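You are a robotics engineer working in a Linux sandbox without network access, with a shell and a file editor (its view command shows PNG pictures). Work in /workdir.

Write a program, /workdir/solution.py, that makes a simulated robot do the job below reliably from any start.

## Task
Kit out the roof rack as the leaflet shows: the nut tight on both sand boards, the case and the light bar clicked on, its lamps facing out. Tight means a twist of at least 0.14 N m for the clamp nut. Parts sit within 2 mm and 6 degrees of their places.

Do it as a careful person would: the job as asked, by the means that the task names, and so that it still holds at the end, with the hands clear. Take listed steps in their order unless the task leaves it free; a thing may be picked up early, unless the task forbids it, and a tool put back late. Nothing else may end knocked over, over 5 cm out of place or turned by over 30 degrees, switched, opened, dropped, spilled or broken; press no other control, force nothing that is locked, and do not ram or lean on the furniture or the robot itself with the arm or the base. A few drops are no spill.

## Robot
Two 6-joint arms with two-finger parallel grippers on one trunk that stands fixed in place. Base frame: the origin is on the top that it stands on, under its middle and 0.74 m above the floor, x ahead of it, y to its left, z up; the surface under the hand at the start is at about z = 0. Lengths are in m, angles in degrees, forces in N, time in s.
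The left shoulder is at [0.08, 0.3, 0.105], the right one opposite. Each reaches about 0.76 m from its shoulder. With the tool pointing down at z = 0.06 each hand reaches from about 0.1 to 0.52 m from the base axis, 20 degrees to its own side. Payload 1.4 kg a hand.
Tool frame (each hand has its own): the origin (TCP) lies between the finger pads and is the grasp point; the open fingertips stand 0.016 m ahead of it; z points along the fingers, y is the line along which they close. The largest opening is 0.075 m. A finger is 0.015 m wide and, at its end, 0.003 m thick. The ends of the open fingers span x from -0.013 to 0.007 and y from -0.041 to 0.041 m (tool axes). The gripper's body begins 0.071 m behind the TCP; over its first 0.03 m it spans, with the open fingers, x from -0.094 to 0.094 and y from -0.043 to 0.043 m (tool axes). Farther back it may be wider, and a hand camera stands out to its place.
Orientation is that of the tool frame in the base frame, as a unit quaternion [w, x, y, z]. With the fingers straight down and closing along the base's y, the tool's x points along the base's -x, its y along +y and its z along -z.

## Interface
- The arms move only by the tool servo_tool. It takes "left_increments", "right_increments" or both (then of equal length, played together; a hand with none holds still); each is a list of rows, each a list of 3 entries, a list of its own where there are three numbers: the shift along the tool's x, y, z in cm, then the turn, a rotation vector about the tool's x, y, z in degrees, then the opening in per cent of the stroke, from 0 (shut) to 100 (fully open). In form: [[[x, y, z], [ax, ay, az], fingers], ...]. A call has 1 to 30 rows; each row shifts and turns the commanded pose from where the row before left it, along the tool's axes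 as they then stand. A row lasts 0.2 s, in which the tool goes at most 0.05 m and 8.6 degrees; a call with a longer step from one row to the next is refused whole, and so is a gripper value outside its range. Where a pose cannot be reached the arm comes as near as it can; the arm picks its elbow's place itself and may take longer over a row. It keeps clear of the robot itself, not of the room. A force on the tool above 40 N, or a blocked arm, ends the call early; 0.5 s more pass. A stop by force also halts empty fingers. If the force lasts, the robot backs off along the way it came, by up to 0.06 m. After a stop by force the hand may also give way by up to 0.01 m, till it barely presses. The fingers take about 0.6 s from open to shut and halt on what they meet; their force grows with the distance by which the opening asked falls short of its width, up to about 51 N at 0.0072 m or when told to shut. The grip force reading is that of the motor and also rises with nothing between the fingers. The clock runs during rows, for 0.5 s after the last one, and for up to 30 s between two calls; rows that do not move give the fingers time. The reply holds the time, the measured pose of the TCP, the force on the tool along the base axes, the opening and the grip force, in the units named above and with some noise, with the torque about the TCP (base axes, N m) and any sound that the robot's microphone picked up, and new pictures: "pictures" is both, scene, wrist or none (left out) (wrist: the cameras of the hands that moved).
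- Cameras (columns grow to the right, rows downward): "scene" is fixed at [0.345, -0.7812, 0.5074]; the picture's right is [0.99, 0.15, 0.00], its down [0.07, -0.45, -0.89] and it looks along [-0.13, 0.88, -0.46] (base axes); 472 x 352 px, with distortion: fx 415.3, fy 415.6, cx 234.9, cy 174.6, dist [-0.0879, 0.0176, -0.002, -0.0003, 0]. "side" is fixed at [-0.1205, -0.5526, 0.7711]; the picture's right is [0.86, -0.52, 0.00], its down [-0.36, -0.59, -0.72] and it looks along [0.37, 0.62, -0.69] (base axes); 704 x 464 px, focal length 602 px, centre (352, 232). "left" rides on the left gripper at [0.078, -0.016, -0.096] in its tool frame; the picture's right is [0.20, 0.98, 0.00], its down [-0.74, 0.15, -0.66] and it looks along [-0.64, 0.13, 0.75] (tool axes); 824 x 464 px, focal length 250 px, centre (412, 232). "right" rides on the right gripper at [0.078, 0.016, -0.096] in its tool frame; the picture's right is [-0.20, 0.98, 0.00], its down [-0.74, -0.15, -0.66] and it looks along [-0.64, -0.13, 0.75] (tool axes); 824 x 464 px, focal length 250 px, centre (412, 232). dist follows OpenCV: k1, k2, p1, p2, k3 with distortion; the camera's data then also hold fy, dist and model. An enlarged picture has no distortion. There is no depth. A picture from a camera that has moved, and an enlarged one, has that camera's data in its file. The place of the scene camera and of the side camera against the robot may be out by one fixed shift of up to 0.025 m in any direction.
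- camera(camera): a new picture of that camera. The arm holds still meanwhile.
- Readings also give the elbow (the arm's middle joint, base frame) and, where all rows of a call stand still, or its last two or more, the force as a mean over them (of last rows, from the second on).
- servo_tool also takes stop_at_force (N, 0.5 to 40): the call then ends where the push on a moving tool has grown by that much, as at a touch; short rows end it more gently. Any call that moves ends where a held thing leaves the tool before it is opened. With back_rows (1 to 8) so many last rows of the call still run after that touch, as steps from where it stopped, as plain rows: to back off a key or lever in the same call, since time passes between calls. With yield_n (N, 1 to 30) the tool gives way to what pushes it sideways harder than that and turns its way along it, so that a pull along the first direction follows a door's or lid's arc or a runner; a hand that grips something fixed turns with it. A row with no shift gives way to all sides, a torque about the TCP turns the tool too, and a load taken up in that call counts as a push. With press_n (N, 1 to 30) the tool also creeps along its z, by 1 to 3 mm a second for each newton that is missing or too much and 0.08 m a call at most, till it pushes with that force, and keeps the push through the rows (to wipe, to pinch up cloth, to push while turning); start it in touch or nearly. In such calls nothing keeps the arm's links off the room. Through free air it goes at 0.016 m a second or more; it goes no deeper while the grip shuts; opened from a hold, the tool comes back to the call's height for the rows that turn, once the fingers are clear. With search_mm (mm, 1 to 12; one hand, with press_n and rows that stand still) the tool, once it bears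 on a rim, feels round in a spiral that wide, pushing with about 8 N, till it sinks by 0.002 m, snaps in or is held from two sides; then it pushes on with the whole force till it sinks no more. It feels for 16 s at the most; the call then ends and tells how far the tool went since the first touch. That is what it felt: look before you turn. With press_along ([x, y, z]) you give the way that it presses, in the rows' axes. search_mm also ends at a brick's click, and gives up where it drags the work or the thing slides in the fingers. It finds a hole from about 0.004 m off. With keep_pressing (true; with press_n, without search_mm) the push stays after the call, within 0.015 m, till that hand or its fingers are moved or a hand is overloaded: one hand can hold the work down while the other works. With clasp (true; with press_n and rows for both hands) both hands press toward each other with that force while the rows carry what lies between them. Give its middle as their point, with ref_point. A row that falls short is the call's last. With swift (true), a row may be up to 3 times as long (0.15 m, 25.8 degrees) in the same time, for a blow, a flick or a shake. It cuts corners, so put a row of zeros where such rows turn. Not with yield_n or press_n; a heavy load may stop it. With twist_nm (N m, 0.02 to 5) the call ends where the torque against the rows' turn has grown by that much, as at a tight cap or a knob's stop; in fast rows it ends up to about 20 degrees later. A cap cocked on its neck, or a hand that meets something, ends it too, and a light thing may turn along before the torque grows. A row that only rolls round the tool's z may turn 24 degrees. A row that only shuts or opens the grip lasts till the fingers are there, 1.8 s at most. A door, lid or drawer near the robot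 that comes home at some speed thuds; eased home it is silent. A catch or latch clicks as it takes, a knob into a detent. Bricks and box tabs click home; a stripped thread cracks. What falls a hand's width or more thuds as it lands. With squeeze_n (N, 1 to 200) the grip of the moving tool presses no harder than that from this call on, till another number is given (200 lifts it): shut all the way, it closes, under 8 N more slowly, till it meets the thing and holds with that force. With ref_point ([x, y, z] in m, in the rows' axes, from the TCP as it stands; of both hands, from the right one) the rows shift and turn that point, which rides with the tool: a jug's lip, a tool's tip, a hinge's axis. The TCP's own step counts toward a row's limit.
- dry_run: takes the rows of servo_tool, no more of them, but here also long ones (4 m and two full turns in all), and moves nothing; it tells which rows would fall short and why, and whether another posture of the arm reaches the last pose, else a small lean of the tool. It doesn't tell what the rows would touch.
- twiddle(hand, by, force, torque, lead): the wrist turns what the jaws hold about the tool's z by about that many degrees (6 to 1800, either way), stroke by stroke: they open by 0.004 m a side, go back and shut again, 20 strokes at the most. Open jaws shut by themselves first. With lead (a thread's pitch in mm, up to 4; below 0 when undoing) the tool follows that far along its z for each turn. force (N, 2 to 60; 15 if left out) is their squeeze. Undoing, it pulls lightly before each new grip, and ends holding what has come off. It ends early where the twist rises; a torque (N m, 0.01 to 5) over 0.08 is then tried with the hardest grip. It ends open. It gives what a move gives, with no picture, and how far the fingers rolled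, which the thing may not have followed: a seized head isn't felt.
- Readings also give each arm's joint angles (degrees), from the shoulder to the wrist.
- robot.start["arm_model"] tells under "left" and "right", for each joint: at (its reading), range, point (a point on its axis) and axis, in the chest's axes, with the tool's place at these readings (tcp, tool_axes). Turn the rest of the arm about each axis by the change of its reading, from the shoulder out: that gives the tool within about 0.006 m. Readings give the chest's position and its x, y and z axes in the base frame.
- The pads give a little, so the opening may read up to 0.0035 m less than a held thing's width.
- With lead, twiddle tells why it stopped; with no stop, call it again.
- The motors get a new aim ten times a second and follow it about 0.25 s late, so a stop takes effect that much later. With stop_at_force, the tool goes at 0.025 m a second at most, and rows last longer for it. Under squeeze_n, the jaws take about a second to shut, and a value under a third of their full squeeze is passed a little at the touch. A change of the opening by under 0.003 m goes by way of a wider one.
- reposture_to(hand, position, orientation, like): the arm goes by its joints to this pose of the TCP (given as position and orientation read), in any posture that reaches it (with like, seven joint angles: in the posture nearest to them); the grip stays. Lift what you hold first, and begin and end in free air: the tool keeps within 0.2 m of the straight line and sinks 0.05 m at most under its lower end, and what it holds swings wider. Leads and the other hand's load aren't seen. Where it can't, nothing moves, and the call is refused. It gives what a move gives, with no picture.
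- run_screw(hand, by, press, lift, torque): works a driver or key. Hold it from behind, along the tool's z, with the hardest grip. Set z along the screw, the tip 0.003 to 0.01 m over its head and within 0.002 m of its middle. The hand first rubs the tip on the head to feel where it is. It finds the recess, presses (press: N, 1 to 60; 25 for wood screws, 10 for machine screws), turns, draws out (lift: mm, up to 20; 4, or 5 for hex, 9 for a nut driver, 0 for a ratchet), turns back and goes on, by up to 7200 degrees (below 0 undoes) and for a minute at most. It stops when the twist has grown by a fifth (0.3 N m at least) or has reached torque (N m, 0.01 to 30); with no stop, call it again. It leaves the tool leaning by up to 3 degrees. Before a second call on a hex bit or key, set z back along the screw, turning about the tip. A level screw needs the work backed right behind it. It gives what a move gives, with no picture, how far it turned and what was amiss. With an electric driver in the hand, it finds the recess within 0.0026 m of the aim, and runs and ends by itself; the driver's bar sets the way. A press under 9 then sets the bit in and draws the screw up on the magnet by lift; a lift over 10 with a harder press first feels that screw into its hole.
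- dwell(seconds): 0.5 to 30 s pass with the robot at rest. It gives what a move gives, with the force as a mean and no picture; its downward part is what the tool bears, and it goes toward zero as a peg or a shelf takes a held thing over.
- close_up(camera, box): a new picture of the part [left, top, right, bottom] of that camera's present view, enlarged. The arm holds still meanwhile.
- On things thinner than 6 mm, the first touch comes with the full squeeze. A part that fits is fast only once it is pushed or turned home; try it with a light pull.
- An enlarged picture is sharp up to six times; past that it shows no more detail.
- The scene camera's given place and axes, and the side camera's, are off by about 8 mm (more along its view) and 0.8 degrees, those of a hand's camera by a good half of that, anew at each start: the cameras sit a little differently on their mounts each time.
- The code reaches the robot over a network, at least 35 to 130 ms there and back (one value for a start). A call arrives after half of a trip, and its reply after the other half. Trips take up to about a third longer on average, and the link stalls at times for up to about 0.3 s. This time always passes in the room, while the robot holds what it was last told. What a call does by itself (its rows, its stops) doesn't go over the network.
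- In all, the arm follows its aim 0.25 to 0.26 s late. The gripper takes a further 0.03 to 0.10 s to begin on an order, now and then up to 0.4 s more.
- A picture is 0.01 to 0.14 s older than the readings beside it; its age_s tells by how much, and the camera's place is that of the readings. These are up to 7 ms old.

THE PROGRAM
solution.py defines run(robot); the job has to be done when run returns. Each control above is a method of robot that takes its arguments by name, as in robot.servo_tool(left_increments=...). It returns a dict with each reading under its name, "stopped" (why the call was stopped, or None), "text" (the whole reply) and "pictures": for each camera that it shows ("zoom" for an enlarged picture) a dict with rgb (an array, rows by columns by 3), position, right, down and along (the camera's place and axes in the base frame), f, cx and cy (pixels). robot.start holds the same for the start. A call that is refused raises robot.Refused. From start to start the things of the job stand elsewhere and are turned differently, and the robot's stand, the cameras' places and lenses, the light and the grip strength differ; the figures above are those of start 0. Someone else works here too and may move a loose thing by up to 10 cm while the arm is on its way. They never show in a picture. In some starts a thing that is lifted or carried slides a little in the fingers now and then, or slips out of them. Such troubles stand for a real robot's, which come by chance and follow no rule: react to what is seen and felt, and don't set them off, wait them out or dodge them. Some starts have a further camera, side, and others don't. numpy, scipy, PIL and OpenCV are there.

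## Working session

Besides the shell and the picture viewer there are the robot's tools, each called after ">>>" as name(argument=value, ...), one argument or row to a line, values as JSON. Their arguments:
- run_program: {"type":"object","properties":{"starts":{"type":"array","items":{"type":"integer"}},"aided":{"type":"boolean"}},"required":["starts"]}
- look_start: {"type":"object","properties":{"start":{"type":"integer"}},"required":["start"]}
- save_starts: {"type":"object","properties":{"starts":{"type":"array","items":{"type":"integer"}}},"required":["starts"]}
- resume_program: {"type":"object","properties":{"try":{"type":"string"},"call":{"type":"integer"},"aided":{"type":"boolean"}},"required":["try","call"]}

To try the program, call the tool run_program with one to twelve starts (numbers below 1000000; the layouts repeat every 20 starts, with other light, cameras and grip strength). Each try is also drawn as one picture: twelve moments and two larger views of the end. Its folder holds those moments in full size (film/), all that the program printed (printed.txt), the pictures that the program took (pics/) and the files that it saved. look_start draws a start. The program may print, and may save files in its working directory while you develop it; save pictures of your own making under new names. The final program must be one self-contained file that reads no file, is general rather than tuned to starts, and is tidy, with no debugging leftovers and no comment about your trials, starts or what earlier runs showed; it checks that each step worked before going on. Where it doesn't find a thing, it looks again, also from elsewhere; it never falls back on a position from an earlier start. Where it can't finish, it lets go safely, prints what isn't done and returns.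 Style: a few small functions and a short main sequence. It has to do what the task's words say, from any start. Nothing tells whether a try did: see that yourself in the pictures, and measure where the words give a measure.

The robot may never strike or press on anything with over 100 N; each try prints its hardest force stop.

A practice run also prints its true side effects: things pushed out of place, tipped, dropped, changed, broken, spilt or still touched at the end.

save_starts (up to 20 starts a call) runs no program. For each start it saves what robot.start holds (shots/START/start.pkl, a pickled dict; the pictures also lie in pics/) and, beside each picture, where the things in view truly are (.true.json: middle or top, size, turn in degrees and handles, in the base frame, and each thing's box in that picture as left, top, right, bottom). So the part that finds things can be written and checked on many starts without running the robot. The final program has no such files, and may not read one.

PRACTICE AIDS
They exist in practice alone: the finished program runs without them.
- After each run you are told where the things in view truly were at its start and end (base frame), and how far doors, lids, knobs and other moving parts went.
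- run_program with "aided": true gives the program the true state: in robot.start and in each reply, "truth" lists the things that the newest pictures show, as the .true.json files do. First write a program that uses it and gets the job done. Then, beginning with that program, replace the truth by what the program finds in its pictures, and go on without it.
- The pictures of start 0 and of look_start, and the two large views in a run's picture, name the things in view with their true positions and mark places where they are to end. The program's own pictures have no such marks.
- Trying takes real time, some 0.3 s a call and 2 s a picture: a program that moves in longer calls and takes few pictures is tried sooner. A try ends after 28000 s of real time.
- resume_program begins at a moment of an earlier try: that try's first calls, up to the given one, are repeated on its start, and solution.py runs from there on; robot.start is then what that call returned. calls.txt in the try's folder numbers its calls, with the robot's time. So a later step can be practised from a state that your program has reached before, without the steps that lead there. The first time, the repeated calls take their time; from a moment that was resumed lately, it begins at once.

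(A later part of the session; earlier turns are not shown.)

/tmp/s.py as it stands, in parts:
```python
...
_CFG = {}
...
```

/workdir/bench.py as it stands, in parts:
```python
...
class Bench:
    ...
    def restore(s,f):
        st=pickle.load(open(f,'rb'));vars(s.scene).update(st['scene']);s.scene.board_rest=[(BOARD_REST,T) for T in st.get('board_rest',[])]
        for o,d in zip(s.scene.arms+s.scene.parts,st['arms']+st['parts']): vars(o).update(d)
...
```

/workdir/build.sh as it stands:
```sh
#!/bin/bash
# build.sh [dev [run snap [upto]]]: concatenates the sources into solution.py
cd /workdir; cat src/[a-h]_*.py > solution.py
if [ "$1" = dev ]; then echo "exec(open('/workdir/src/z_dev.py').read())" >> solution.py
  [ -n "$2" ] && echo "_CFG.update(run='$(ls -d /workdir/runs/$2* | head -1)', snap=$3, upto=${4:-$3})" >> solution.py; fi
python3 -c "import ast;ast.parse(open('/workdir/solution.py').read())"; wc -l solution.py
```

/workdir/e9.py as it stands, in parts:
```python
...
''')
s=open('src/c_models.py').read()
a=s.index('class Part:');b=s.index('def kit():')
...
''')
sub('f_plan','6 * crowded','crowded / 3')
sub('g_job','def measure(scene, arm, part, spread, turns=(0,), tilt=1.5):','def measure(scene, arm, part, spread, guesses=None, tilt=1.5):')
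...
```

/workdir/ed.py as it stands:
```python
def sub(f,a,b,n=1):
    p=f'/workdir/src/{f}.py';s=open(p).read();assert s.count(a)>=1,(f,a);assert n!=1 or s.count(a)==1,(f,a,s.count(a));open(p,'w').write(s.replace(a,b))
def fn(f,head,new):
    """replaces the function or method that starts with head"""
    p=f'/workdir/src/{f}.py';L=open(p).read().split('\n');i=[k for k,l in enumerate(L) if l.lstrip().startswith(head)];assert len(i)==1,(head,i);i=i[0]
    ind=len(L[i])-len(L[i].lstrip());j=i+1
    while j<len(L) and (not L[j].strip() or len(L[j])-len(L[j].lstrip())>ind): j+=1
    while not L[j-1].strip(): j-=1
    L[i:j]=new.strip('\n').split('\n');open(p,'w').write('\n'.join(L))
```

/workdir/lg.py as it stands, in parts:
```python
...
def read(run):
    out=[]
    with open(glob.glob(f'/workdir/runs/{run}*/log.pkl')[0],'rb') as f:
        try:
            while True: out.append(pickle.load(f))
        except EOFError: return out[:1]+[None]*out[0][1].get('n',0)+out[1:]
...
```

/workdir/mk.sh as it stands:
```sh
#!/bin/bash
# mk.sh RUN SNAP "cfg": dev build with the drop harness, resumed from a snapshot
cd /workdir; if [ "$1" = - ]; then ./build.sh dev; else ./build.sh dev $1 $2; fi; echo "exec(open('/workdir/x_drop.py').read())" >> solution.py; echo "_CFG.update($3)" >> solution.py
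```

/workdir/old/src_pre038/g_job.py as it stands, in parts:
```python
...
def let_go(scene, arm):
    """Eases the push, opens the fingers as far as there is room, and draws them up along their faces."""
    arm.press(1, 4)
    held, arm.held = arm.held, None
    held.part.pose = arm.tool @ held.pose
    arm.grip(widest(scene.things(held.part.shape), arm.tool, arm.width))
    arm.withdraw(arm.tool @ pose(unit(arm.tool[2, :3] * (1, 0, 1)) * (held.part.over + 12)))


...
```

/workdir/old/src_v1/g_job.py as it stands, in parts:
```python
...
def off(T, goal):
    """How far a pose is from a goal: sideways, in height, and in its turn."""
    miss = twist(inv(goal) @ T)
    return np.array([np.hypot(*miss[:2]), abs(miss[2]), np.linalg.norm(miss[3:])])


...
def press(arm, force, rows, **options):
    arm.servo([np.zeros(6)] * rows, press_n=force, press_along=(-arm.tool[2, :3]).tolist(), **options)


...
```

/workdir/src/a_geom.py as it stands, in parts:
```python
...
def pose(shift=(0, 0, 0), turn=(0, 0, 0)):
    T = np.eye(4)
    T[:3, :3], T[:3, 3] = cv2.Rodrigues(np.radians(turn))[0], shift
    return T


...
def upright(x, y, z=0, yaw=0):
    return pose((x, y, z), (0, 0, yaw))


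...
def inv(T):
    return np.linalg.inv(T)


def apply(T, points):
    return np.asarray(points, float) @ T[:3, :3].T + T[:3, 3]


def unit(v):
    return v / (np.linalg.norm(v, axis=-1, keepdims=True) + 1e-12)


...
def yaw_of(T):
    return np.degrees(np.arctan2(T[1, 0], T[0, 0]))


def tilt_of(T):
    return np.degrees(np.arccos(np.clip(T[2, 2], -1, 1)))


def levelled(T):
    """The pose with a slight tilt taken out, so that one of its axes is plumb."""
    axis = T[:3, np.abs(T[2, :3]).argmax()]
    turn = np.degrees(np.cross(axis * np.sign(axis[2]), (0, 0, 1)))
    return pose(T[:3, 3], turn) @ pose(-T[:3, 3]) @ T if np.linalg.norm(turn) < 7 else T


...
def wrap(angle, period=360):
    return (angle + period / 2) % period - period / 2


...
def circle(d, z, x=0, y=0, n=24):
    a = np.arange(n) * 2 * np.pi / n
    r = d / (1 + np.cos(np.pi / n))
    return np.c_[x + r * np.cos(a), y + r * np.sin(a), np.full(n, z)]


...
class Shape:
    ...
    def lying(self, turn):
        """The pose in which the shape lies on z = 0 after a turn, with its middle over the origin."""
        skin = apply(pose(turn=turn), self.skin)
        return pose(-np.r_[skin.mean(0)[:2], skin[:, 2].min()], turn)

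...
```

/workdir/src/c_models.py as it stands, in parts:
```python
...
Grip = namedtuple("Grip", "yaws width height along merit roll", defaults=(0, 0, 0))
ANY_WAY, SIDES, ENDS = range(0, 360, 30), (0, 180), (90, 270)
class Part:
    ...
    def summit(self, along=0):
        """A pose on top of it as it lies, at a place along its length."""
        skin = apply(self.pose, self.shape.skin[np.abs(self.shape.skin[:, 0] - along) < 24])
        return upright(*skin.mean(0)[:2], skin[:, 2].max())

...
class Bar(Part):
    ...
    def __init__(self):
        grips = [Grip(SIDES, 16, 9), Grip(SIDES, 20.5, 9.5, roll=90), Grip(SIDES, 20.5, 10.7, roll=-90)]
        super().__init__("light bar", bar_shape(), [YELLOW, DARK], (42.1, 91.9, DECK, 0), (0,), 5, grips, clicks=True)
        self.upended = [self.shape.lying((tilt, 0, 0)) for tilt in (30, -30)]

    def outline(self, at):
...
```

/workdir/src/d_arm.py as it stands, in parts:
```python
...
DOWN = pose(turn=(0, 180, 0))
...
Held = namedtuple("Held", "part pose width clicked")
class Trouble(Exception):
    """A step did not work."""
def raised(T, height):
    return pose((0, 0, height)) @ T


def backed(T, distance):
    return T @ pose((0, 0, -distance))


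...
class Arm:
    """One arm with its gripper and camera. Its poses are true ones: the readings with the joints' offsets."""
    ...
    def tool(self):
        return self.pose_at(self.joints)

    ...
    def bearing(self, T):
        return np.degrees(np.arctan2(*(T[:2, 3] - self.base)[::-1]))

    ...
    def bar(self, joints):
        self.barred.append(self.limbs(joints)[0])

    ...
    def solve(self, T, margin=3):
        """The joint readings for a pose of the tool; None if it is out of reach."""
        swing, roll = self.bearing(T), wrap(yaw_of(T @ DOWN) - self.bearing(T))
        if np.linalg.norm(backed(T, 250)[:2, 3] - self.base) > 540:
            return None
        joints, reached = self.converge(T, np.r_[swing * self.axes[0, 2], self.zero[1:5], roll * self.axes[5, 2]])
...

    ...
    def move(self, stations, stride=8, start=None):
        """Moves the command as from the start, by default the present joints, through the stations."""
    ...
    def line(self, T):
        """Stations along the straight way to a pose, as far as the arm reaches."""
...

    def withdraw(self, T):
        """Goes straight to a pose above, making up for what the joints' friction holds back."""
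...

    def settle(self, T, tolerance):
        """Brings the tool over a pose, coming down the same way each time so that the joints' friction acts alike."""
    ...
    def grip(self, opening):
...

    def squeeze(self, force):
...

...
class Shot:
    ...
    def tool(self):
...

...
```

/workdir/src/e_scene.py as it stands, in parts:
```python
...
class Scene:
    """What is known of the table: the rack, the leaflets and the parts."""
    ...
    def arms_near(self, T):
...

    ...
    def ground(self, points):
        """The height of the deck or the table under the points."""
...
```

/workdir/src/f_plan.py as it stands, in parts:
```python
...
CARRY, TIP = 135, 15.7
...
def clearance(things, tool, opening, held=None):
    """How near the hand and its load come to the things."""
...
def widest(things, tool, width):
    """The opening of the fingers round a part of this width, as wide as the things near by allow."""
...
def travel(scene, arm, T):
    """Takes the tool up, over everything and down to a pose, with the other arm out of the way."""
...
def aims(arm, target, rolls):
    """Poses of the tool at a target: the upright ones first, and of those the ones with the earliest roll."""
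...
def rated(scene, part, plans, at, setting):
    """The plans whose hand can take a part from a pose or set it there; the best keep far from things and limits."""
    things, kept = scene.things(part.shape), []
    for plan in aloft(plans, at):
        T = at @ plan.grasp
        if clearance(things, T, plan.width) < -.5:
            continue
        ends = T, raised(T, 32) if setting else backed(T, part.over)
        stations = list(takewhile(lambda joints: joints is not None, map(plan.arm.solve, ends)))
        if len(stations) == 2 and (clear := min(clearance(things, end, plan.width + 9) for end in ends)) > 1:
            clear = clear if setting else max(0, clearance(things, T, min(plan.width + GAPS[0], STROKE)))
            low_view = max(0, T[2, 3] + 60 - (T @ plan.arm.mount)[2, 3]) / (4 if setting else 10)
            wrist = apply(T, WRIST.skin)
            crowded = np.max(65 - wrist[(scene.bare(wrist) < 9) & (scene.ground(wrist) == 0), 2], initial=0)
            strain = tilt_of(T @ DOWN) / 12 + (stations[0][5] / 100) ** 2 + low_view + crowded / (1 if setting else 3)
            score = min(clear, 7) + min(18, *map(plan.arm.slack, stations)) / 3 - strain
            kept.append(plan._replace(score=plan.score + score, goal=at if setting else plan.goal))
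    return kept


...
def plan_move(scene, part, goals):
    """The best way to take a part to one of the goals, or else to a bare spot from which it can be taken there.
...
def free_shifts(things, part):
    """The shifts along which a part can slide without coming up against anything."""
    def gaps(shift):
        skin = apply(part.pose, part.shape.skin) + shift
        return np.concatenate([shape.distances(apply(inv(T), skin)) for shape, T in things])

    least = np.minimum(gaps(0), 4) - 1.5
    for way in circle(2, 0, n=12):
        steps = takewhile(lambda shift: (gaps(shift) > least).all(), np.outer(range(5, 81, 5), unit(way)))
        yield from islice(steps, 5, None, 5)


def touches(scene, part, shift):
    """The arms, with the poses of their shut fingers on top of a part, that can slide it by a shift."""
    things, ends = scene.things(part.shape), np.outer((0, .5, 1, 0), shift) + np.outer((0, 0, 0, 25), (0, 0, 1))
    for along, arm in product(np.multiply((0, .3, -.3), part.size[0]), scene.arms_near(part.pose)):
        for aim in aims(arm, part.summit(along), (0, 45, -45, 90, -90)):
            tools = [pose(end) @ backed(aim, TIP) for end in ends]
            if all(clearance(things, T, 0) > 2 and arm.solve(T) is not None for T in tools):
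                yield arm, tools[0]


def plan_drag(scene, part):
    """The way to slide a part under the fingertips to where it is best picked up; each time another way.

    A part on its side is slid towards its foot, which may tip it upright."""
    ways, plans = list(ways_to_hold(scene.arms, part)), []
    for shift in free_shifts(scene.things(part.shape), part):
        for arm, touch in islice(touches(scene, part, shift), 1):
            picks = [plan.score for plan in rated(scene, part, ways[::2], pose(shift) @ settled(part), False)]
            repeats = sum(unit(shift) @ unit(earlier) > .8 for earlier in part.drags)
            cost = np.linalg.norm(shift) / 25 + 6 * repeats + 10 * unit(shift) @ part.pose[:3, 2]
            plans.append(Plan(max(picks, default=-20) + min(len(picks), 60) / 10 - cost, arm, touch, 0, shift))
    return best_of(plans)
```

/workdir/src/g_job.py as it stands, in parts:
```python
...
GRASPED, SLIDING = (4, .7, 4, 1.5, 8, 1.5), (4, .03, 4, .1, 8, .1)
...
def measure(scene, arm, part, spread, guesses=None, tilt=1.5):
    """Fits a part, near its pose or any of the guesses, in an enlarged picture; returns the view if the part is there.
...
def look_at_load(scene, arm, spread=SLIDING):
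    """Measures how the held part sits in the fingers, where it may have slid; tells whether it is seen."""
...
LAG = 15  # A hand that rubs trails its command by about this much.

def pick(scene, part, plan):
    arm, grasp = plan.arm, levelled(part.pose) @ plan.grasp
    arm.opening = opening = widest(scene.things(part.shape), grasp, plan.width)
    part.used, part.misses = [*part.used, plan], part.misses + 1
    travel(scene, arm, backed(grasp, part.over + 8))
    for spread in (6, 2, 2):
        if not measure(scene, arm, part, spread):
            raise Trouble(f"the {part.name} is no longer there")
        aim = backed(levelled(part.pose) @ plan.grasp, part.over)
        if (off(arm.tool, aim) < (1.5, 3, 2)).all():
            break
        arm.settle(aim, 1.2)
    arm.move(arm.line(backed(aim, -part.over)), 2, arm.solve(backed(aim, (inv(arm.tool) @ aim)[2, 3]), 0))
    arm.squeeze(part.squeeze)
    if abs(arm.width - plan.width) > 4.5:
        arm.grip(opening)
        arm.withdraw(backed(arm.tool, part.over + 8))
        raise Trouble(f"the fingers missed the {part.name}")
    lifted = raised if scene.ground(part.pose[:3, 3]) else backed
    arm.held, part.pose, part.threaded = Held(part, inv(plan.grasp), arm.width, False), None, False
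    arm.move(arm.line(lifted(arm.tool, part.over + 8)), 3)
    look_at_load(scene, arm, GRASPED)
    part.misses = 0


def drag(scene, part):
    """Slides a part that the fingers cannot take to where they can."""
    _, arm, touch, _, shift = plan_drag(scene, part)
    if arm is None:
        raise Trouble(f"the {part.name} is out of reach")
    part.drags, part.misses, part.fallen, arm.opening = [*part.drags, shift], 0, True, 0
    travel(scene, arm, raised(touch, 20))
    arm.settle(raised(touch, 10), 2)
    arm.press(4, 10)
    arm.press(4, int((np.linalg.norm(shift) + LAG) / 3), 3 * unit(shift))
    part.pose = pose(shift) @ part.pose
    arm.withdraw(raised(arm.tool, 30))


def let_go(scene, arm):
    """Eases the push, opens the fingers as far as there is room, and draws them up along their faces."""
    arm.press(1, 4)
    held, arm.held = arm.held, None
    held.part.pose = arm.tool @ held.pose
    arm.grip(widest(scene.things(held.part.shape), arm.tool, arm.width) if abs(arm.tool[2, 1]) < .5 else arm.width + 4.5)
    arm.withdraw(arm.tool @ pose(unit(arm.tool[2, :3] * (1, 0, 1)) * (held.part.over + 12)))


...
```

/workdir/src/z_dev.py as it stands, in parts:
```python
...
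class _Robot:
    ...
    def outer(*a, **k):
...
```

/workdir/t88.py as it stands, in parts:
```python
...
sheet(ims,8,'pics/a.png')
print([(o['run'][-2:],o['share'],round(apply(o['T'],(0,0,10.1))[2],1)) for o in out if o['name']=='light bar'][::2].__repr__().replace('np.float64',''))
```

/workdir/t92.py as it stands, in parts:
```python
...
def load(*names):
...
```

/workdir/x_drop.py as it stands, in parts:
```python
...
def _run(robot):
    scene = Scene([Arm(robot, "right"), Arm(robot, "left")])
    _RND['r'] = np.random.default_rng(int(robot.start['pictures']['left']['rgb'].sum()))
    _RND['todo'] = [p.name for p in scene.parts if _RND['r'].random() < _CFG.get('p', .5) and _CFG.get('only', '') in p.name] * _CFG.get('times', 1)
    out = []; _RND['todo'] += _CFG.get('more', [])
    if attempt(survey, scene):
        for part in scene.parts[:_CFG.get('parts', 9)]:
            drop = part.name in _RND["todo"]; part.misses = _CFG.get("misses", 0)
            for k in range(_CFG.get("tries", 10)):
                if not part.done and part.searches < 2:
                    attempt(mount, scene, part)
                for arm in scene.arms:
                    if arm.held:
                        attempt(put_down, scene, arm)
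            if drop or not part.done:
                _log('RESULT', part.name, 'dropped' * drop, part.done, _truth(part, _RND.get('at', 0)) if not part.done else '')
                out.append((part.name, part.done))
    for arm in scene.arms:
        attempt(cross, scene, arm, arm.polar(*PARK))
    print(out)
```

View /workdir/pics/a.png

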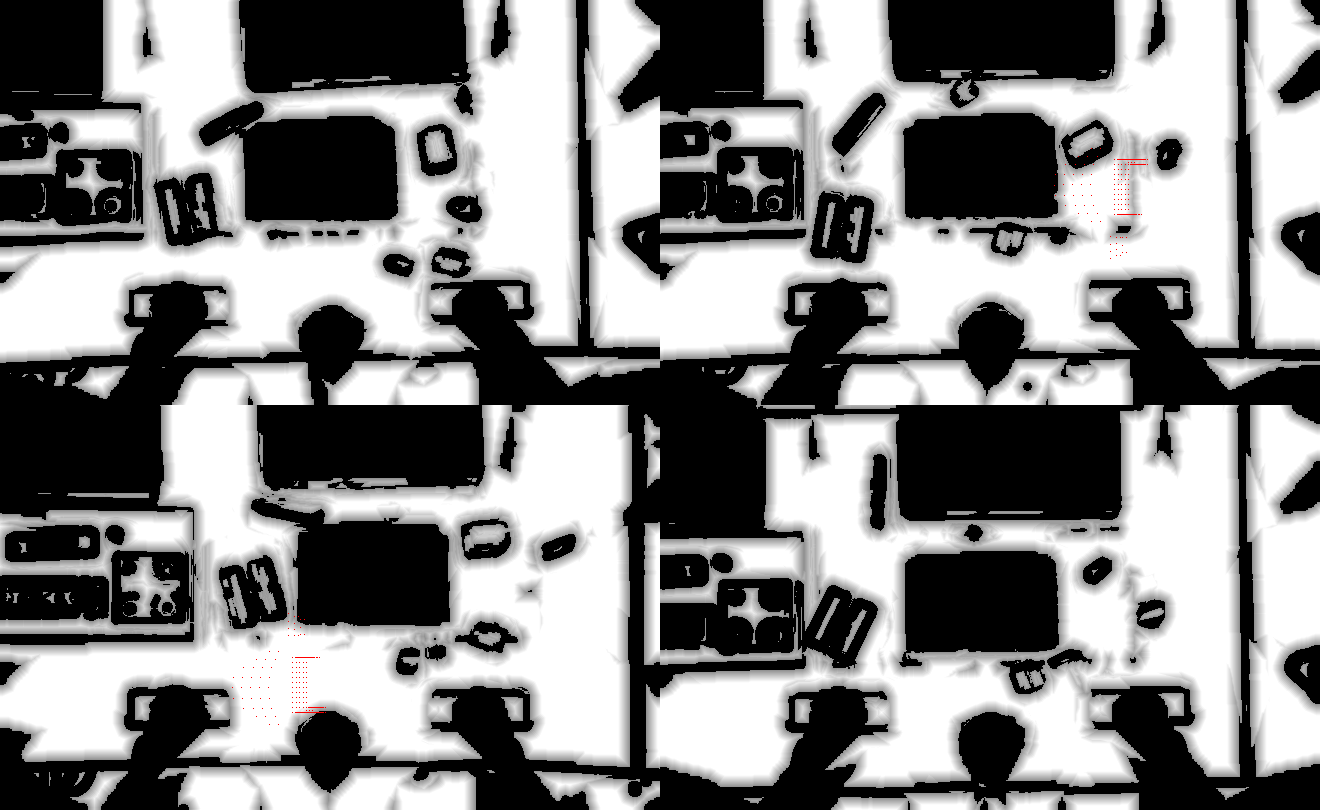

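```bash
cd /workdir && python3 - <<'E'
from ed import *
fn('f_plan','def touches','''
def touches(scene, part, shift):
    """The arms, with the poses of their shut fingers on top of a part, that can slide it by a shift.

    Towards its foot they draw it by the very edge, which rolls it upright."""
    things, ends = scene.things(part.shape), np.outer((0, .5, 1, 0), shift) + np.outer((0, 0, 0, 25), (0, 0, 1))
    edge = part.pose[:3, 2] * (1.8 - part.size[2] / 2) * (unit(shift) @ part.pose[:3, 2] < -.9)
    for along, arm in product(np.multiply((0, .3, -.3), part.size[0]), scene.arms_near(part.pose)):
        lengthwise = wrap(yaw_of(part.pose) - arm.bearing(part.pose), 180) * arm.inward
        for aim in aims(arm, pose(edge) @ part.summit(along), [lengthwise] if edge.any() else (0, 45, -45, 90, -90)):
            tools = [pose(end) @ backed(aim, TIP) for end in ends]
            if all(clearance(things, T, 0) > 2 and arm.solve(T) is not None for T in tools):
                yield arm, tools[0]
''')
sub('f_plan','''    for way in circle(2, 0, n=12):
''','''    for way in apply(upright(0, 0, 0, yaw_of(part.pose)), circle(2, 0, n=12)):
''')
sub('f_plan','''where it is best picked up; each time another way.

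    A part on its side is slid towards its foot, which may tip it upright."""''','''where it is best picked up, or onto its foot; each time another."""''')
sub('f_plan',"crowded / (1 if setting else 3)","crowded / 3")
fn('g_job','def pick','''
def home_in(scene, arm, part, grasp):
    """Takes the hand by sight to a pose in a part's frame; tells whether the part is seen."""
    travel(scene, arm, backed(levelled(part.pose) @ grasp, 8))
    for spread in (6, 2, 2):
        if not measure(scene, arm, part, spread):
            return False
        if (off(arm.tool, levelled(part.pose) @ grasp) < (1.5, 3, 2)).all():
            break
        arm.settle(levelled(part.pose) @ grasp, 1.2)
    return True


def pick(scene, part, plan):
    arm, before = plan.arm, backed(plan.grasp, part.over)
    arm.opening = opening = widest(scene.things(part.shape), levelled(part.pose) @ plan.grasp, plan.width)
    part.used, part.misses = [*part.used, plan], part.misses + 1
    if not home_in(scene, arm, part, before):
        raise Trouble(f"the {part.name} is no longer there")
    aim = levelled(part.pose) @ before
    arm.move(arm.line(backed(aim, -part.over)), 2, arm.solve(backed(aim, (inv(arm.tool) @ aim)[2, 3]), 0))
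    arm.squeeze(part.squeeze)
    if abs(arm.width - plan.width) > 4.5:
        arm.grip(opening)
        arm.withdraw(backed(arm.tool, part.over + 8))
        raise Trouble(f"the fingers missed the {part.name}")
    lifted = raised if scene.ground(part.pose[:3, 3]) else backed
    arm.held, part.pose, part.threaded = Held(part, inv(plan.grasp), arm.width, False), None, False
    arm.move(arm.line(lifted(arm.tool, part.over + 8)), 3)
    look_at_load(scene, arm, GRASPED)
    part.misses = 0
''')
sub('g_job','''    travel(scene, arm, raised(touch, 20))
    arm.settle(raised(touch, 10), 2)
    arm.press(4, 10)
    arm.press(4, int((np.linalg.norm(shift) + LAG) / 3), 3 * unit(shift))
''','''    home_in(scene, arm, part, inv(levelled(part.pose)) @ raised(touch, 10))
    arm.press(4, 10)
    arm.press(4, 30, (shift + LAG * unit(shift)) / 30)
''')
sub('g_job','''    arm.grip(widest(scene.things(held.part.shape), arm.tool, arm.width) if abs(arm.tool[2, 1]) < .5 else arm.width + 4.5)
''','''    arm.grip(widest(scene.things(held.part.shape), arm.tool, arm.width))
''')
sub('c_models','''        grips = [Grip(SIDES, 16, 9), Grip(SIDES, 20.5, 9.5, roll=90), Grip(SIDES, 20.5, 10.7, roll=-90)]
''','''        grips = [Grip(SIDES, 16, 9)]
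''')
sub('c_models','''        self.upended = [self.shape.lying((tilt, 0, 0)) for tilt in (30, -30)]
''','')
s=open('x_drop.py').read().replace("scene.parts[:_CFG.get('parts', 9)]","scene.parts[_CFG.get('first', 0):_CFG.get('parts', 9)]")
open('x_drop.py','w').write(s)
E
diff old/src_036/g_job.py src/g_job.py | grep -A6 -B3 "withdraw(arm.tool @"; ./mk.sh - 0 "p=1,first=3,parts=4,only='bar',tries=7"
cat > t95.py <<'E'
from bench import *
import sys
for run in sys.argv[1:]:
    snap=sorted(int(f.split('_')[-1][:-4]) for f in glob.glob(f'runs/{run}/snap_*'))[0]
    class R: start=pickle.load(open(f"/workdir/shots/{int(run[-2:])%20}/start.pkl",'rb'))
    B=Bench.__new__(Bench);B.scene=sc=Scene([Arm(R,'right'),Arm(R,'left')]);B.restore(f'runs/{run}/snap_{snap}.pkl');nut,bar=sc.parts[2:4];old=bar.pose;bar.fallen=True
    for side in bar.sides:
        bar.pose=upright(*old[:2,3],0,yaw_of(old))@side;t=time.time()
        p=plan_move(sc,bar,[sc.rack@bar.place]);d=plan_drag(sc,bar)
        print(run,p.score,'%.1f %.1fs'%(d.score,time.time()-t),d.arm and (d.arm.side,round(tilt_of(d.grasp@DOWN)),apply(inv(bar.pose)@d.grasp,(0,0,TIP)),d.goal@bar.pose[:3,:3]))
E
OMP_NUM_THREADS=1 timeout 280 python3 t95.py 035_start63 035_start70 035_start73 035_start74 | sed 's/np.float64//g; s/array//g'
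```

```text
196c205
<     arm.withdraw(raised(arm.tool, held.part.over + 12))
---
>     arm.withdraw(arm.tool @ pose(unit(arm.tool[2, :3] * (1, 0, 1)) * (held.part.over + 12)))
239c248,250
<     """Runs the nut down in strokes of the wrist, until it stays at the foot of the stud and resists or slips."""
---
>     """Runs the nut down in strokes of the wrist, until it stays at the foot of the stud and resists or slips.
> 
>     A nut that drops to the foot and spins there is upside down."""
1631 solution.py
035_start63 -inf -11.2 0.3s ('left', 0, ([-0. ,  9. ,  2.4]), ([  0.,   0., -30.]))
035_start63 -inf -16.2 0.4s ('left', 0, ([-0. , -7.8, 10.7]), ([ 26.,  -0., -15.]))
035_start70 -inf -11.2 0.5s ('left', 0, ([0. , 9. , 2.4]), ([  0.,   0., -30.]))
035_start70 -inf -11.2 0.5s ('left', 0, ([-0. , -7.8,  2.4]), ([ -0.,  -0., -30.]))
035_start73 -inf -11.2 0.8s ('left', 15, ([-0. ,  9. ,  2.4]), ([  0.,   0., -30.]))
035_start73 -inf -16.2 0.7s ('left', 0, ([ 0. , -7.8, 10.7]), ([ 26.,  -0., -15.]))
035_start74 -inf -11.2 0.9s ('left', 15, ([0. , 9. , 2.4]), ([  0.,   0., -30.]))
035_start74 -inf -11.2 0.8s ('left', 45, ([ 0. , -7.7,  2.4]), ([ -0.,  -0., -30.]))
```

```bash
cd /workdir && python3 - <<'E'
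from ed import *
sub('f_plan',"(1.8 - part.size[2] / 2)","(1.3 - part.size[2] / 2)")
sub('f_plan','''            cost = np.linalg.norm(shift) / 25 + 6 * repeats + 10 * unit(shift) @ part.pose[:3, 2]
''','''            topward = unit(shift) @ part.pose[:3, 2]
            cost = np.linalg.norm(shift) / 25 + (3 * repeats - 12 if topward < -.9 else 6 * repeats - 3 * topward)
''')
E
./mk.sh - 0 "p=1,first=3,parts=4,only='bar',tries=7"
```

```text
1632 solution.py
```

>>> run_program(
  starts=[62,63,64,65,67,70,72,73,74,76],
  aided=true,
)

```text
start 62: the program ran to its end; ended at 432 s after 235 calls; force stops 0; side effects: none; picture: runs/039_start62/film.png
truly, at the start (base frame, m): sand board middle [0.26, 0.261, 0.017], turned -5.0 degrees; sand board middle [0.256, 0.204, 0.017], turned -5.0 degrees; model jerry can middle [0.095, -0.123, 0.024], turned -157.0 degrees; model jerry can middle [-0.069, -0.139, 0.024], turned -109.0 degrees; model extinguisher middle [0.375, 0.007, 0.022], turned -66.0 degrees; clamp nut middle [0.117, 0.151, 0.006], turned 61.0 degrees; model cargo case middle [0.271, -0.287, 0.015], turned 95.0 degrees; light bar middle [0.372, 0.189, 0.011], turned -19.0 degrees; board rest middle [0.258, 0.232, 0.007], turned -5.0 degrees; spur gear middle [0.251, 0.422, 0.02], turned -90.0 degrees; input gear middle [0.251, 0.498, 0.032], turned -90.0 degrees; thumb nut middle [0.323, 0.53, 0.006], turned -90.0 degrees; gear block middle [0.213, 0.46, 0.006], turned -90.0 degrees; output gear middle [0.175, 0.422, 0.027], turned -90.0 degrees; idler gear middle [0.175, 0.498, 0.027], turned -90.0 degrees; roof rack leaflet middle [0.52, -0.002, 0.133], turned -88.0 degrees
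truly, at the end (base frame, m): sand board middle [0.26, 0.261, 0.017], turned -5.0 degrees; sand board middle [0.256, 0.204, 0.017], turned -5.0 degrees; model jerry can middle [0.095, -0.123, 0.024], turned -157.0 degrees; model jerry can middle [-0.069, -0.139, 0.024], turned -109.0 degrees; model extinguisher middle [0.375, 0.007, 0.022], turned -66.0 degrees; model cool box middle [0.176, -0.214, 0.016], turned 94.0 degrees; clamp nut middle [0.117, 0.151, 0.006], turned 61.0 degrees; model cargo case middle [0.271, -0.287, 0.015], turned 95.0 degrees; light bar middle [0.238, 0.114, 0.037], turned 90.0 degrees; input gear middle [0.251, 0.498, 0.032], turned -90.0 degrees; idler gear middle [0.175, 0.498, 0.027], turned -90.0 degrees; gear block middle [0.213, 0.46, 0.006], turned -90.0 degrees; output gear middle [0.175, 0.422, 0.027], turned -90.0 degrees; spur gear middle [0.251, 0.422, 0.02], turned -90.0 degrees; thumb nut middle [0.323, 0.53, 0.006], turned -90.0 degrees; top plate middle [0.305, 0.66, 0.005], turned -87.0 degrees
drop light bar
[('light bar', False)]

start 63: the program ran to its end; ended at 437 s after 231 calls; force stops 0; side effects: none; picture: runs/039_start63/film.png
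truly, at the start (base frame, m): sand board middle [0.258, 0.304, 0.017], turned 10.0 degrees; sand board middle [0.268, 0.247, 0.017], turned 10.0 degrees; model jerry can middle [0.252, -0.266, 0.024], turned -126.0 degrees; model jerry can middle [0.142, -0.138, 0.024], turned -113.0 degrees; model extinguisher middle [0.469, -0.271, 0.022], turned 74.0 degrees; model cool box middle [0.146, -0.241, 0.016], turned -107.0 degrees; clamp nut middle [0.207, 0.103, 0.006], turned -26.0 degrees; model cargo case middle [0.369, -0.217, 0.015], turned -170.0 degrees; light bar middle [0.436, 0.184, 0.011], turned -153.0 degrees; spur gear middle [0.351, 0.422, 0.02], turned -90.0 degrees; board rest middle [0.263, 0.276, 0.007], turned 10.0 degrees; output gear middle [0.275, 0.422, 0.027], turned -90.0 degrees; gear block middle [0.313, 0.46, 0.006], turned -90.0 degrees; input gear middle [0.351, 0.498, 0.032], turned -90.0 degrees; idler gear middle [0.275, 0.498, 0.027], turned -90.0 degrees; thumb nut middle [0.423, 0.53, 0.006], turned -90.0 degrees
truly, at the end (base frame, m): sand board middle [0.258, 0.304, 0.017], turned 10.0 degrees; sand board middle [0.268, 0.247, 0.017], turned 10.0 degrees; model jerry can middle [0.252, -0.266, 0.024], turned -126.0 degrees; model jerry can middle [0.142, -0.138, 0.024], turned -113.0 degrees; model extinguisher middle [0.469, -0.271, 0.022], turned 74.0 degrees; model cool box middle [0.146, -0.241, 0.016], turned -107.0 degrees; clamp nut middle [0.207, 0.103, 0.006], turned -26.0 degrees; model cargo case middle [0.369, -0.217, 0.015], turned -170.0 degrees; light bar middle [0.426, 0.286, 0.008], turned 84.0 degrees; idler gear middle [0.275, 0.498, 0.027], turned -90.0 degrees; input gear middle [0.351, 0.498,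 0.032], turned -90.0 degrees; output gear middle [0.275, 0.422, 0.027], turned -90.0 degrees; gear block middle [0.313, 0.46, 0.006], turned -90.0 degrees; spur gear middle [0.351, 0.422, 0.02], turned -90.0 degrees; thumb nut middle [0.423, 0.53, 0.006], turned -90.0 degrees; top plate middle [0.405, 0.66, 0.005], turned -87.0 degrees
drop light bar
the light bar is no longer there
[('light bar', False)]

start 64: the program ran to its end; ended at 352 s after 178 calls; force stops 0; side effects: none; picture: runs/039_start64/film.png
truly, at the start (base frame, m): sand board middle [0.292, 0.288, 0.017], turned -19.0 degrees; sand board middle [0.273, 0.234, 0.017], turned -19.0 degrees; model jerry can middle [0.283, -0.189, 0.024], turned 136.0 degrees; model jerry can middle [0.239, -0.319, 0.024], turned -129.0 degrees; model extinguisher middle [0.468, -0.135, 0.022], turned 80.0 degrees; model cool box middle [0.148, -0.273, 0.016], turned -68.0 degrees; clamp nut middle [0.132, 0.167, 0.006], turned -43.0 degrees; model cargo case middle [0.407, -0.242, 0.015], turned 76.0 degrees; light bar middle [0.448, 0.176, 0.011], turned -161.0 degrees; board rest middle [0.282, 0.261, 0.007], turned -19.0 degrees; spur gear middle [0.351, 0.422, 0.02], turned -90.0 degrees; output gear middle [0.275, 0.422, 0.027], turned -90.0 degrees; gear block middle [0.313, 0.46, 0.006], turned -90.0 degrees; input gear middle [0.351, 0.498, 0.032], turned -90.0 degrees; idler gear middle [0.275, 0.498, 0.027], turned -90.0 degrees; thumb nut middle [0.423, 0.53, 0.006], turned -90.0 degrees
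truly, at the end (base frame, m): sand board middle [0.292, 0.289, 0.017], turned -18.0 degrees; sand board middle [0.271, 0.243, 0.017], turned 1.0 degrees; model jerry can middle [0.283, -0.189, 0.024], turned 136.0 degrees; model jerry can middle [0.239, -0.319, 0.024], turned -129.0 degrees; model extinguisher middle [0.468, -0.135, 0.022], turned 80.0 degrees; model cool box middle [0.148, -0.273, 0.016], turned -68.0 degrees; clamp nut middle [0.132, 0.167, 0.006], turned -43.0 degrees; model cargo case middle [0.407, -0.242, 0.015], turned 76.0 degrees; light bar middle [0.285, 0.19, 0.011], turned 80.0 degrees; idler gear middle [0.275, 0.498, 0.027], turned -90.0 degrees; output gear middle [0.275, 0.422, 0.027], turned -90.0 degrees; input gear middle [0.351, 0.498, 0.032], turned -90.0 degrees; gear block middle [0.313, 0.46, 0.006], turned -90.0 degrees; spur gear middle [0.351, 0.422, 0.02], turned -90.0 degrees; thumb nut middle [0.423, 0.53, 0.006], turned -90.0 degrees; orange t-shirt middle [0.2, -0.753, 0.026]
drop light bar
the light bar is out of reach
the light bar is out of reach
the light bar is out of reach
the light bar is out of reach
the light bar is out of reach
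[('light bar', False)]

start 65: the program ran to its end; ended at 466 s after 238 calls; force stops 0; side effects: none; picture: runs/039_start65/film.png
truly, at the start (base frame, m): sand board middle [0.172, -0.045, 0.017], turned -24.0 degrees; sand board middle [0.149, -0.098, 0.017], turned -24.0 degrees; model jerry can middle [0.216, -0.54, 0.024], turned -79.0 degrees; model jerry can middle [0.436, -0.468, 0.024], turned 13.0 degrees; model extinguisher middle [0.483, -0.269, 0.022], turned -101.0 degrees; model cool box middle [0.127, -0.455, 0.016], turned 50.0 degrees; clamp nut middle [0.381, -0.078, 0.006], turned -12.0 degrees; model cargo case middle [0.314, -0.499, 0.015], turned 6.0 degrees; light bar middle [0.427, 0.023, 0.011], turned -137.0 degrees; top plate middle [0.405, 0.36, 0.005], turned -87.0 degrees; thumb nut middle [0.423, 0.23, 0.006], turned -90.0 degrees; input gear middle [0.351, 0.198, 0.032], turned -90.0 degrees; idler gear middle [0.275, 0.198, 0.027], turned -90.0 degrees; gear block middle [0.313, 0.16, 0.006], turned -90.0 degrees; gearbox leaflet middle [0.594, 0.36, 0.133], turned -90.0 degrees; spur gear middle [0.351, 0.122, 0.02], turned -90.0 degrees
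truly, at the end (base frame, m): sand board middle [0.172, -0.045, 0.017], turned -24.0 degrees; sand board middle [0.149, -0.098, 0.017], turned -24.0 degrees; model jerry can middle [0.216, -0.54, 0.024], turned -79.0 degrees; model jerry can middle [0.436, -0.468, 0.024], turned 13.0 degrees; model extinguisher middle [0.483, -0.269, 0.022], turned -101.0 degrees; model cool box middle [0.127, -0.455, 0.016], turned 50.0 degrees; clamp nut middle [0.379, -0.078, 0.006], turned -20.0 degrees; model cargo case middle [0.314, -0.499, 0.015], turned 6.0 degrees; light bar middle [0.333, -0.098, 0.008], turned 80.0 degrees; bearing board middle [0.31, 0.56, 0.008], turned -90.0 degrees; top plate middle [0.405, 0.36, 0.005], turned -87.0 degrees; idler gear middle [0.275, 0.198, 0.027], turned -90.0 degrees; thumb nut middle [0.423, 0.23, 0.006], turned -90.0 degrees; gearbox leaflet middle [0.594, 0.36, 0.133], turned -90.0 degrees; gear block middle [0.313, 0.16, 0.006], turned -90.0 degrees; output gear middle [0.275, 0.122, 0.027], turned -90.0 degrees
drop light bar
[('light bar', False)]

start 67: the program ran to its end; ended at 707 s after 383 calls; force stops 0; side effects: none; picture: runs/039_start67/film.png
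truly, at the start (base frame, m): sand board middle [0.202, 0.172, 0.017], turned -12.0 degrees; sand board middle [0.19, 0.115, 0.017], turned -12.0 degrees; model jerry can middle [0.141, -0.077, 0.024], turned 109.0 degrees; model jerry can middle [0.395, -0.291, 0.024], turned 94.0 degrees; model extinguisher middle [0.149, -0.18, 0.022], turned -163.0 degrees; model cool box middle [0.317, -0.318, 0.016], turned -2.0 degrees; clamp nut middle [0.159, 0.043, 0.006], turned -121.0 degrees; model cargo case middle [0.354, -0.415, 0.015], turned 89.0 degrees; light bar middle [0.478, 0.266, 0.011], turned 145.0 degrees; spur gear middle [0.351, 0.322, 0.02], turned -90.0 degrees; input gear middle [0.351, 0.398, 0.032], turned -90.0 degrees; gear block middle [0.313, 0.36, 0.006], turned -90.0 degrees; output gear middle [0.275, 0.322, 0.027], turned -90.0 degrees; thumb nut middle [0.423, 0.43, 0.006], turned -90.0 degrees; idler gear middle [0.275, 0.398, 0.027], turned -90.0 degrees; board rest middle [0.196, 0.143, 0.007], turned -12.0 degrees
truly, at the end (base frame, m): sand board middle [0.202, 0.172, 0.017], turned -12.0 degrees; sand board middle [0.19, 0.115, 0.017], turned -12.0 degrees; model jerry can middle [0.141, -0.077, 0.024], turned 109.0 degrees; model jerry can middle [0.395, -0.291, 0.024], turned 94.0 degrees; model extinguisher middle [0.149, -0.18, 0.022], turned -163.0 degrees; model cool box middle [0.317, -0.318, 0.016], turned -2.0 degrees; clamp nut middle [0.159, 0.043, 0.006], turned -121.0 degrees; model cargo case middle [0.354, -0.415, 0.015], turned 89.0 degrees; light bar middle [0.488, 0.258, 0.008], turned -23.0 degrees; idler gear middle [0.275, 0.398, 0.027], turned -90.0 degrees; input gear middle [0.351, 0.398, 0.032],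 turned -90.0 degrees; gear block middle [0.313, 0.36, 0.006], turned -90.0 degrees; top plate middle [0.405, 0.56, 0.005], turned -87.0 degrees; output gear middle [0.275, 0.322, 0.027], turned -90.0 degrees; thumb nut middle [0.423, 0.43, 0.006], turned -90.0 degrees; spur gear middle [0.351, 0.322, 0.02], turned -90.0 degrees
drop light bar
[('light bar', False)]

start 70: the program ran to its end; ended at 429 s after 225 calls; force stops 0; side effects: none; picture: runs/039_start70/film.png
truly, at the start (base frame, m): sand board middle [0.226, 0.316, 0.017], turned -10.0 degrees; sand board middle [0.216, 0.259, 0.017], turned -10.0 degrees; model jerry can middle [0.357, -0.359, 0.024], turned -17.0 degrees; model jerry can middle [0.483, 0.044, 0.024], turned 116.0 degrees; model extinguisher middle [0.194, -0.139, 0.022], turned 175.0 degrees; model cool box middle [0.191, -0.039, 0.016], turned 163.0 degrees; clamp nut middle [0.349, 0.285, 0.006], turned 167.0 degrees; model cargo case middle [0.377, -0.198, 0.015], turned 118.0 degrees; light bar middle [0.43, 0.251, 0.011], turned -130.0 degrees; spur gear middle [0.351, 0.422, 0.02], turned -90.0 degrees; output gear middle [0.275, 0.422, 0.027], turned -90.0 degrees; board rest middle [0.221, 0.287, 0.007], turned -10.0 degrees; gear block middle [0.313, 0.46, 0.006], turned -90.0 degrees; input gear middle [0.351, 0.498, 0.032], turned -90.0 degrees; idler gear middle [0.275, 0.498, 0.027], turned -90.0 degrees; thumb nut middle [0.423, 0.53, 0.006], turned -90.0 degrees
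truly, at the end (base frame, m): sand board middle [0.226, 0.316, 0.017], turned -10.0 degrees; sand board middle [0.216, 0.259, 0.017], turned -10.0 degrees; model jerry can middle [0.357, -0.359, 0.024], turned -17.0 degrees; model jerry can middle [0.483, 0.044, 0.024], turned 116.0 degrees; model extinguisher middle [0.194, -0.139, 0.022], turned 175.0 degrees; model cool box middle [0.191, -0.039, 0.016], turned 163.0 degrees; clamp nut middle [0.349, 0.285, 0.006], turned 167.0 degrees; model cargo case middle [0.377, -0.198, 0.015], turned 118.0 degrees; light bar middle [0.308, 0.182, 0.008], turned 85.0 degrees; idler gear middle [0.275, 0.498, 0.027], turned -90.0 degrees; output gear middle [0.275, 0.422, 0.027], turned -90.0 degrees; gear block middle [0.313, 0.46, 0.006], turned -90.0 degrees; spur gear middle [0.351, 0.422, 0.02], turned -90.0 degrees; board rest middle [0.221, 0.287, 0.007], turned -10.0 degrees; orange t-shirt middle [0.2, -0.753, 0.026]; gearbox leaflet middle [0.594, 0.66, 0.133], turned -90.0 degrees
drop light bar
[('light bar', False)]

start 72: the program ran to its end; ended at 530 s after 304 calls; force stops 0; side effects: none; picture: runs/039_start72/film.png
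truly, at the start (base frame, m): sand board middle [0.255, 0.419, 0.017], turned -21.0 degrees; sand board middle [0.234, 0.365, 0.017], turned -21.0 degrees; model jerry can middle [0.06, -0.113, 0.024], turned 6.0 degrees; model jerry can middle [0.46, 0.063, 0.024], turned 150.0 degrees; model extinguisher middle [0.286, -0.202, 0.022], turned -175.0 degrees; model cool box middle [0.406, -0.27, 0.016], turned -158.0 degrees; clamp nut middle [0.234, 0.275, 0.006], turned 57.0 degrees; model cargo case middle [0.461, -0.121, 0.015], turned 1.0 degrees; light bar middle [0.465, 0.222, 0.011], turned 155.0 degrees; board rest middle [0.244, 0.392, 0.007], turned -21.0 degrees; spur gear middle [0.351, 0.522, 0.02], turned -90.0 degrees; roof rack leaflet middle [0.62, 0.146, 0.133], turned -91.0 degrees; output gear middle [0.275, 0.522, 0.027], turned -90.0 degrees; gear block middle [0.313, 0.56, 0.006], turned -90.0 degrees; input gear middle [0.351, 0.598, 0.032], turned -90.0 degrees; idler gear middle [0.275, 0.598, 0.027], turned -90.0 degrees
truly, at the end (base frame, m): sand board middle [0.255, 0.419, 0.017], turned -21.0 degrees; sand board middle [0.234, 0.365, 0.017], turned -21.0 degrees; model jerry can middle [0.06, -0.113, 0.024], turned 6.0 degrees; model jerry can middle [0.46, 0.063, 0.024], turned 150.0 degrees; model extinguisher middle [0.286, -0.202, 0.022], turned -175.0 degrees; model cool box middle [0.406, -0.27, 0.016], turned -158.0 degrees; clamp nut middle [0.234, 0.275, 0.006], turned 57.0 degrees; model cargo case middle [0.461, -0.121, 0.015], turned 1.0 degrees; light bar middle [0.33, 0.227, 0.04], turned -90.0 degrees; output gear middle [0.275, 0.522, 0.027], turned -90.0 degrees; idler gear middle [0.275, 0.598, 0.027],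 turned -90.0 degrees; gear block middle [0.313, 0.56, 0.006], turned -90.0 degrees; spur gear middle [0.351, 0.522, 0.02], turned -90.0 degrees; input gear middle [0.351, 0.598, 0.032], turned -90.0 degrees; board rest middle [0.244, 0.392, 0.007], turned -21.0 degrees; orange t-shirt middle [0.2, -0.653, 0.026]
drop light bar
[('light bar', True)]

start 73: the program ran to its end; ended at 464 s after 273 calls; force stops 0; side effects: none; picture: runs/039_start73/film.png
truly, at the start (base frame, m): sand board middle [0.288, 0.18, 0.017], turned 16.0 degrees; sand board middle [0.304, 0.124, 0.017], turned 16.0 degrees; model jerry can middle [0.162, -0.158, 0.024], turned 168.0 degrees; model jerry can middle [0.393, -0.449, 0.024], turned -69.0 degrees; model extinguisher middle [0.182, -0.211, 0.022], turned 130.0 degrees; model cool box middle [0.214, -0.311, 0.016], turned -108.0 degrees; clamp nut middle [0.451, -0.115, 0.006], turned -148.0 degrees; model cargo case middle [0.409, -0.305, 0.015], turned -84.0 degrees; light bar middle [0.464, 0.082, 0.011], turned 169.0 degrees; spur gear middle [0.351, 0.322, 0.02], turned -90.0 degrees; input gear middle [0.351, 0.398, 0.032], turned -90.0 degrees; gear block middle [0.313, 0.36, 0.006], turned -90.0 degrees; output gear middle [0.275, 0.322, 0.027], turned -90.0 degrees; thumb nut middle [0.423, 0.43, 0.006], turned -90.0 degrees; idler gear middle [0.275, 0.398, 0.027], turned -90.0 degrees; board rest middle [0.296, 0.152, 0.007], turned 16.0 degrees
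truly, at the end (base frame, m): sand board middle [0.298, 0.189, 0.017], turned 34.0 degrees; sand board middle [0.304, 0.123, 0.017], turned 27.0 degrees; model jerry can middle [0.162, -0.158, 0.024], turned 168.0 degrees; model jerry can middle [0.393, -0.449, 0.024], turned -69.0 degrees; model extinguisher middle [0.182, -0.211, 0.022], turned 130.0 degrees; model cool box middle [0.214, -0.311, 0.016], turned -108.0 degrees; clamp nut middle [0.451, -0.115, 0.006], turned -148.0 degrees; model cargo case middle [0.409, -0.305, 0.015], turned -84.0 degrees; light bar middle [0.33, 0.027, 0.04], turned -90.0 degrees; idler gear middle [0.275, 0.398, 0.027], turned -90.0 degrees; input gear middle [0.351, 0.398, 0.032], turned -90.0 degrees; gear block middle [0.313, 0.36, 0.006], turned -90.0 degrees; output gear middle [0.275, 0.322, 0.027], turned -90.0 degrees; thumb nut middle [0.423, 0.43, 0.006], turned -90.0 degrees; spur gear middle [0.351, 0.322, 0.02], turned -90.0 degrees; bearing board middle [0.31, 0.76, 0.008], turned -90.0 degrees
drop light bar
[('light bar', True)]

start 74: the program ran to its end; ended at 396 s after 222 calls; force stops 0; side effects: none; picture: runs/039_start74/film.png
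truly, at the start (base frame, m): sand board middle [0.255, 0.317, 0.017], turned -27.0 degrees; sand board middle [0.229, 0.266, 0.017], turned -27.0 degrees; model jerry can middle [0.342, -0.217, 0.024], turned 130.0 degrees; model jerry can middle [0.253, -0.322, 0.024], turned 153.0 degrees; model extinguisher middle [0.417, 0.026, 0.022], turned 6.0 degrees; model cool box middle [0.133, -0.075, 0.016], turned -160.0 degrees; clamp nut middle [0.171, 0.164, 0.006], turned -20.0 degrees; model cargo case middle [0.136, -0.164, 0.015], turned -153.0 degrees; light bar middle [0.51, 0.211, 0.011], turned -94.0 degrees; spur gear middle [0.301, 0.422, 0.02], turned -90.0 degrees; board rest middle [0.242, 0.291, 0.007], turned -27.0 degrees; output gear middle [0.225, 0.422, 0.027], turned -90.0 degrees; gear block middle [0.263, 0.46, 0.006], turned -90.0 degrees; input gear middle [0.301, 0.498, 0.032], turned -90.0 degrees; thumb nut middle [0.373, 0.53, 0.006], turned -90.0 degrees; idler gear middle [0.225, 0.498, 0.027], turned -90.0 degrees
truly, at the end (base frame, m): sand board middle [0.255, 0.317, 0.017], turned -27.0 degrees; sand board middle [0.229, 0.266, 0.017], turned -27.0 degrees; model jerry can middle [0.342, -0.217, 0.024], turned 130.0 degrees; model jerry can middle [0.253, -0.322, 0.024], turned 153.0 degrees; model extinguisher middle [0.417, 0.026, 0.022], turned 6.0 degrees; model cool box middle [0.133, -0.075, 0.016], turned -160.0 degrees; clamp nut middle [0.171, 0.164, 0.006], turned -20.0 degrees; model cargo case middle [0.136, -0.164, 0.015], turned -153.0 degrees; light bar middle [0.252, 0.18, 0.008], turned 85.0 degrees; idler gear middle [0.225, 0.498, 0.027], turned -90.0 degrees; input gear middle [0.301, 0.498, 0.032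], turned -90.0 degrees; output gear middle [0.225, 0.422, 0.027], turned -90.0 degrees; gear block middle [0.263, 0.46, 0.006], turned -90.0 degrees; spur gear middle [0.301, 0.422, 0.02], turned -90.0 degrees; top plate middle [0.355, 0.66, 0.005], turned -87.0 degrees; board rest middle [0.242, 0.291, 0.007], turned -27.0 degrees
drop light bar
[('light bar', False)]

start 76: the program ran to its end; ended at 249 s after 152 calls; force stops 0; side effects: none; picture: runs/039_start76/film.png
truly, at the start (base frame, m): sand board middle [0.206, 0.156, 0.017], turned -6.0 degrees; sand board middle [0.2, 0.098, 0.017], turned -6.0 degrees; model jerry can middle [0.435, -0.325, 0.024], turned -5.0 degrees; model jerry can middle [0.328, -0.483, 0.024], turned 30.0 degrees; model extinguisher middle [0.303, -0.35, 0.022], turned 32.0 degrees; model cool box middle [0.168, -0.327, 0.016], turned 11.0 degrees; clamp nut middle [0.424, 0.053, 0.006], turned 53.0 degrees; model cargo case middle [0.168, -0.225, 0.015], turned -100.0 degrees; light bar middle [0.374, 0.1, 0.011], turned -93.0 degrees; spur gear middle [0.351, 0.272, 0.02], turned -90.0 degrees; input gear middle [0.351, 0.348, 0.032], turned -90.0 degrees; gear block middle [0.313, 0.31, 0.006], turned -90.0 degrees; thumb nut middle [0.423, 0.38, 0.006], turned -90.0 degrees; output gear middle [0.275, 0.272, 0.027], turned -90.0 degrees; idler gear middle [0.275, 0.348, 0.027], turned -90.0 degrees; top plate middle [0.405, 0.51, 0.005], turned -87.0 degrees
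truly, at the end (base frame, m): sand board middle [0.206, 0.156, 0.017], turned -6.0 degrees; sand board middle [0.2, 0.098, 0.017], turned -6.0 degrees; model jerry can middle [0.435, -0.325, 0.024], turned -5.0 degrees; model jerry can middle [0.328, -0.483, 0.024], turned 30.0 degrees; model extinguisher middle [0.303, -0.35, 0.022], turned 32.0 degrees; model cool box middle [0.168, -0.327, 0.016], turned 11.0 degrees; clamp nut middle [0.424, 0.053, 0.006], turned 53.0 degrees; model cargo case middle [0.168, -0.225, 0.015], turned -100.0 degrees; light bar middle [0.33, -0.023, 0.04], turned -90.0 degrees; idler gear middle [0.275, 0.348, 0.027], turned -90.0 degrees; top plate middle [0.405, 0.51, 0.005], turned -87.0 degrees; input gear middle [0.351, 0.348, 0.032], turned -90.0 degrees; bearing board middle [0.31, 0.71, 0.008], turned -90.0 degrees; gear block middle [0.313, 0.31, 0.006], turned -90.0 degrees; output gear middle [0.275, 0.272, 0.027], turned -90.0 degrees; thumb nut middle [0.423, 0.38, 0.006], turned -90.0 degrees
drop light bar
[('light bar', True)]
```

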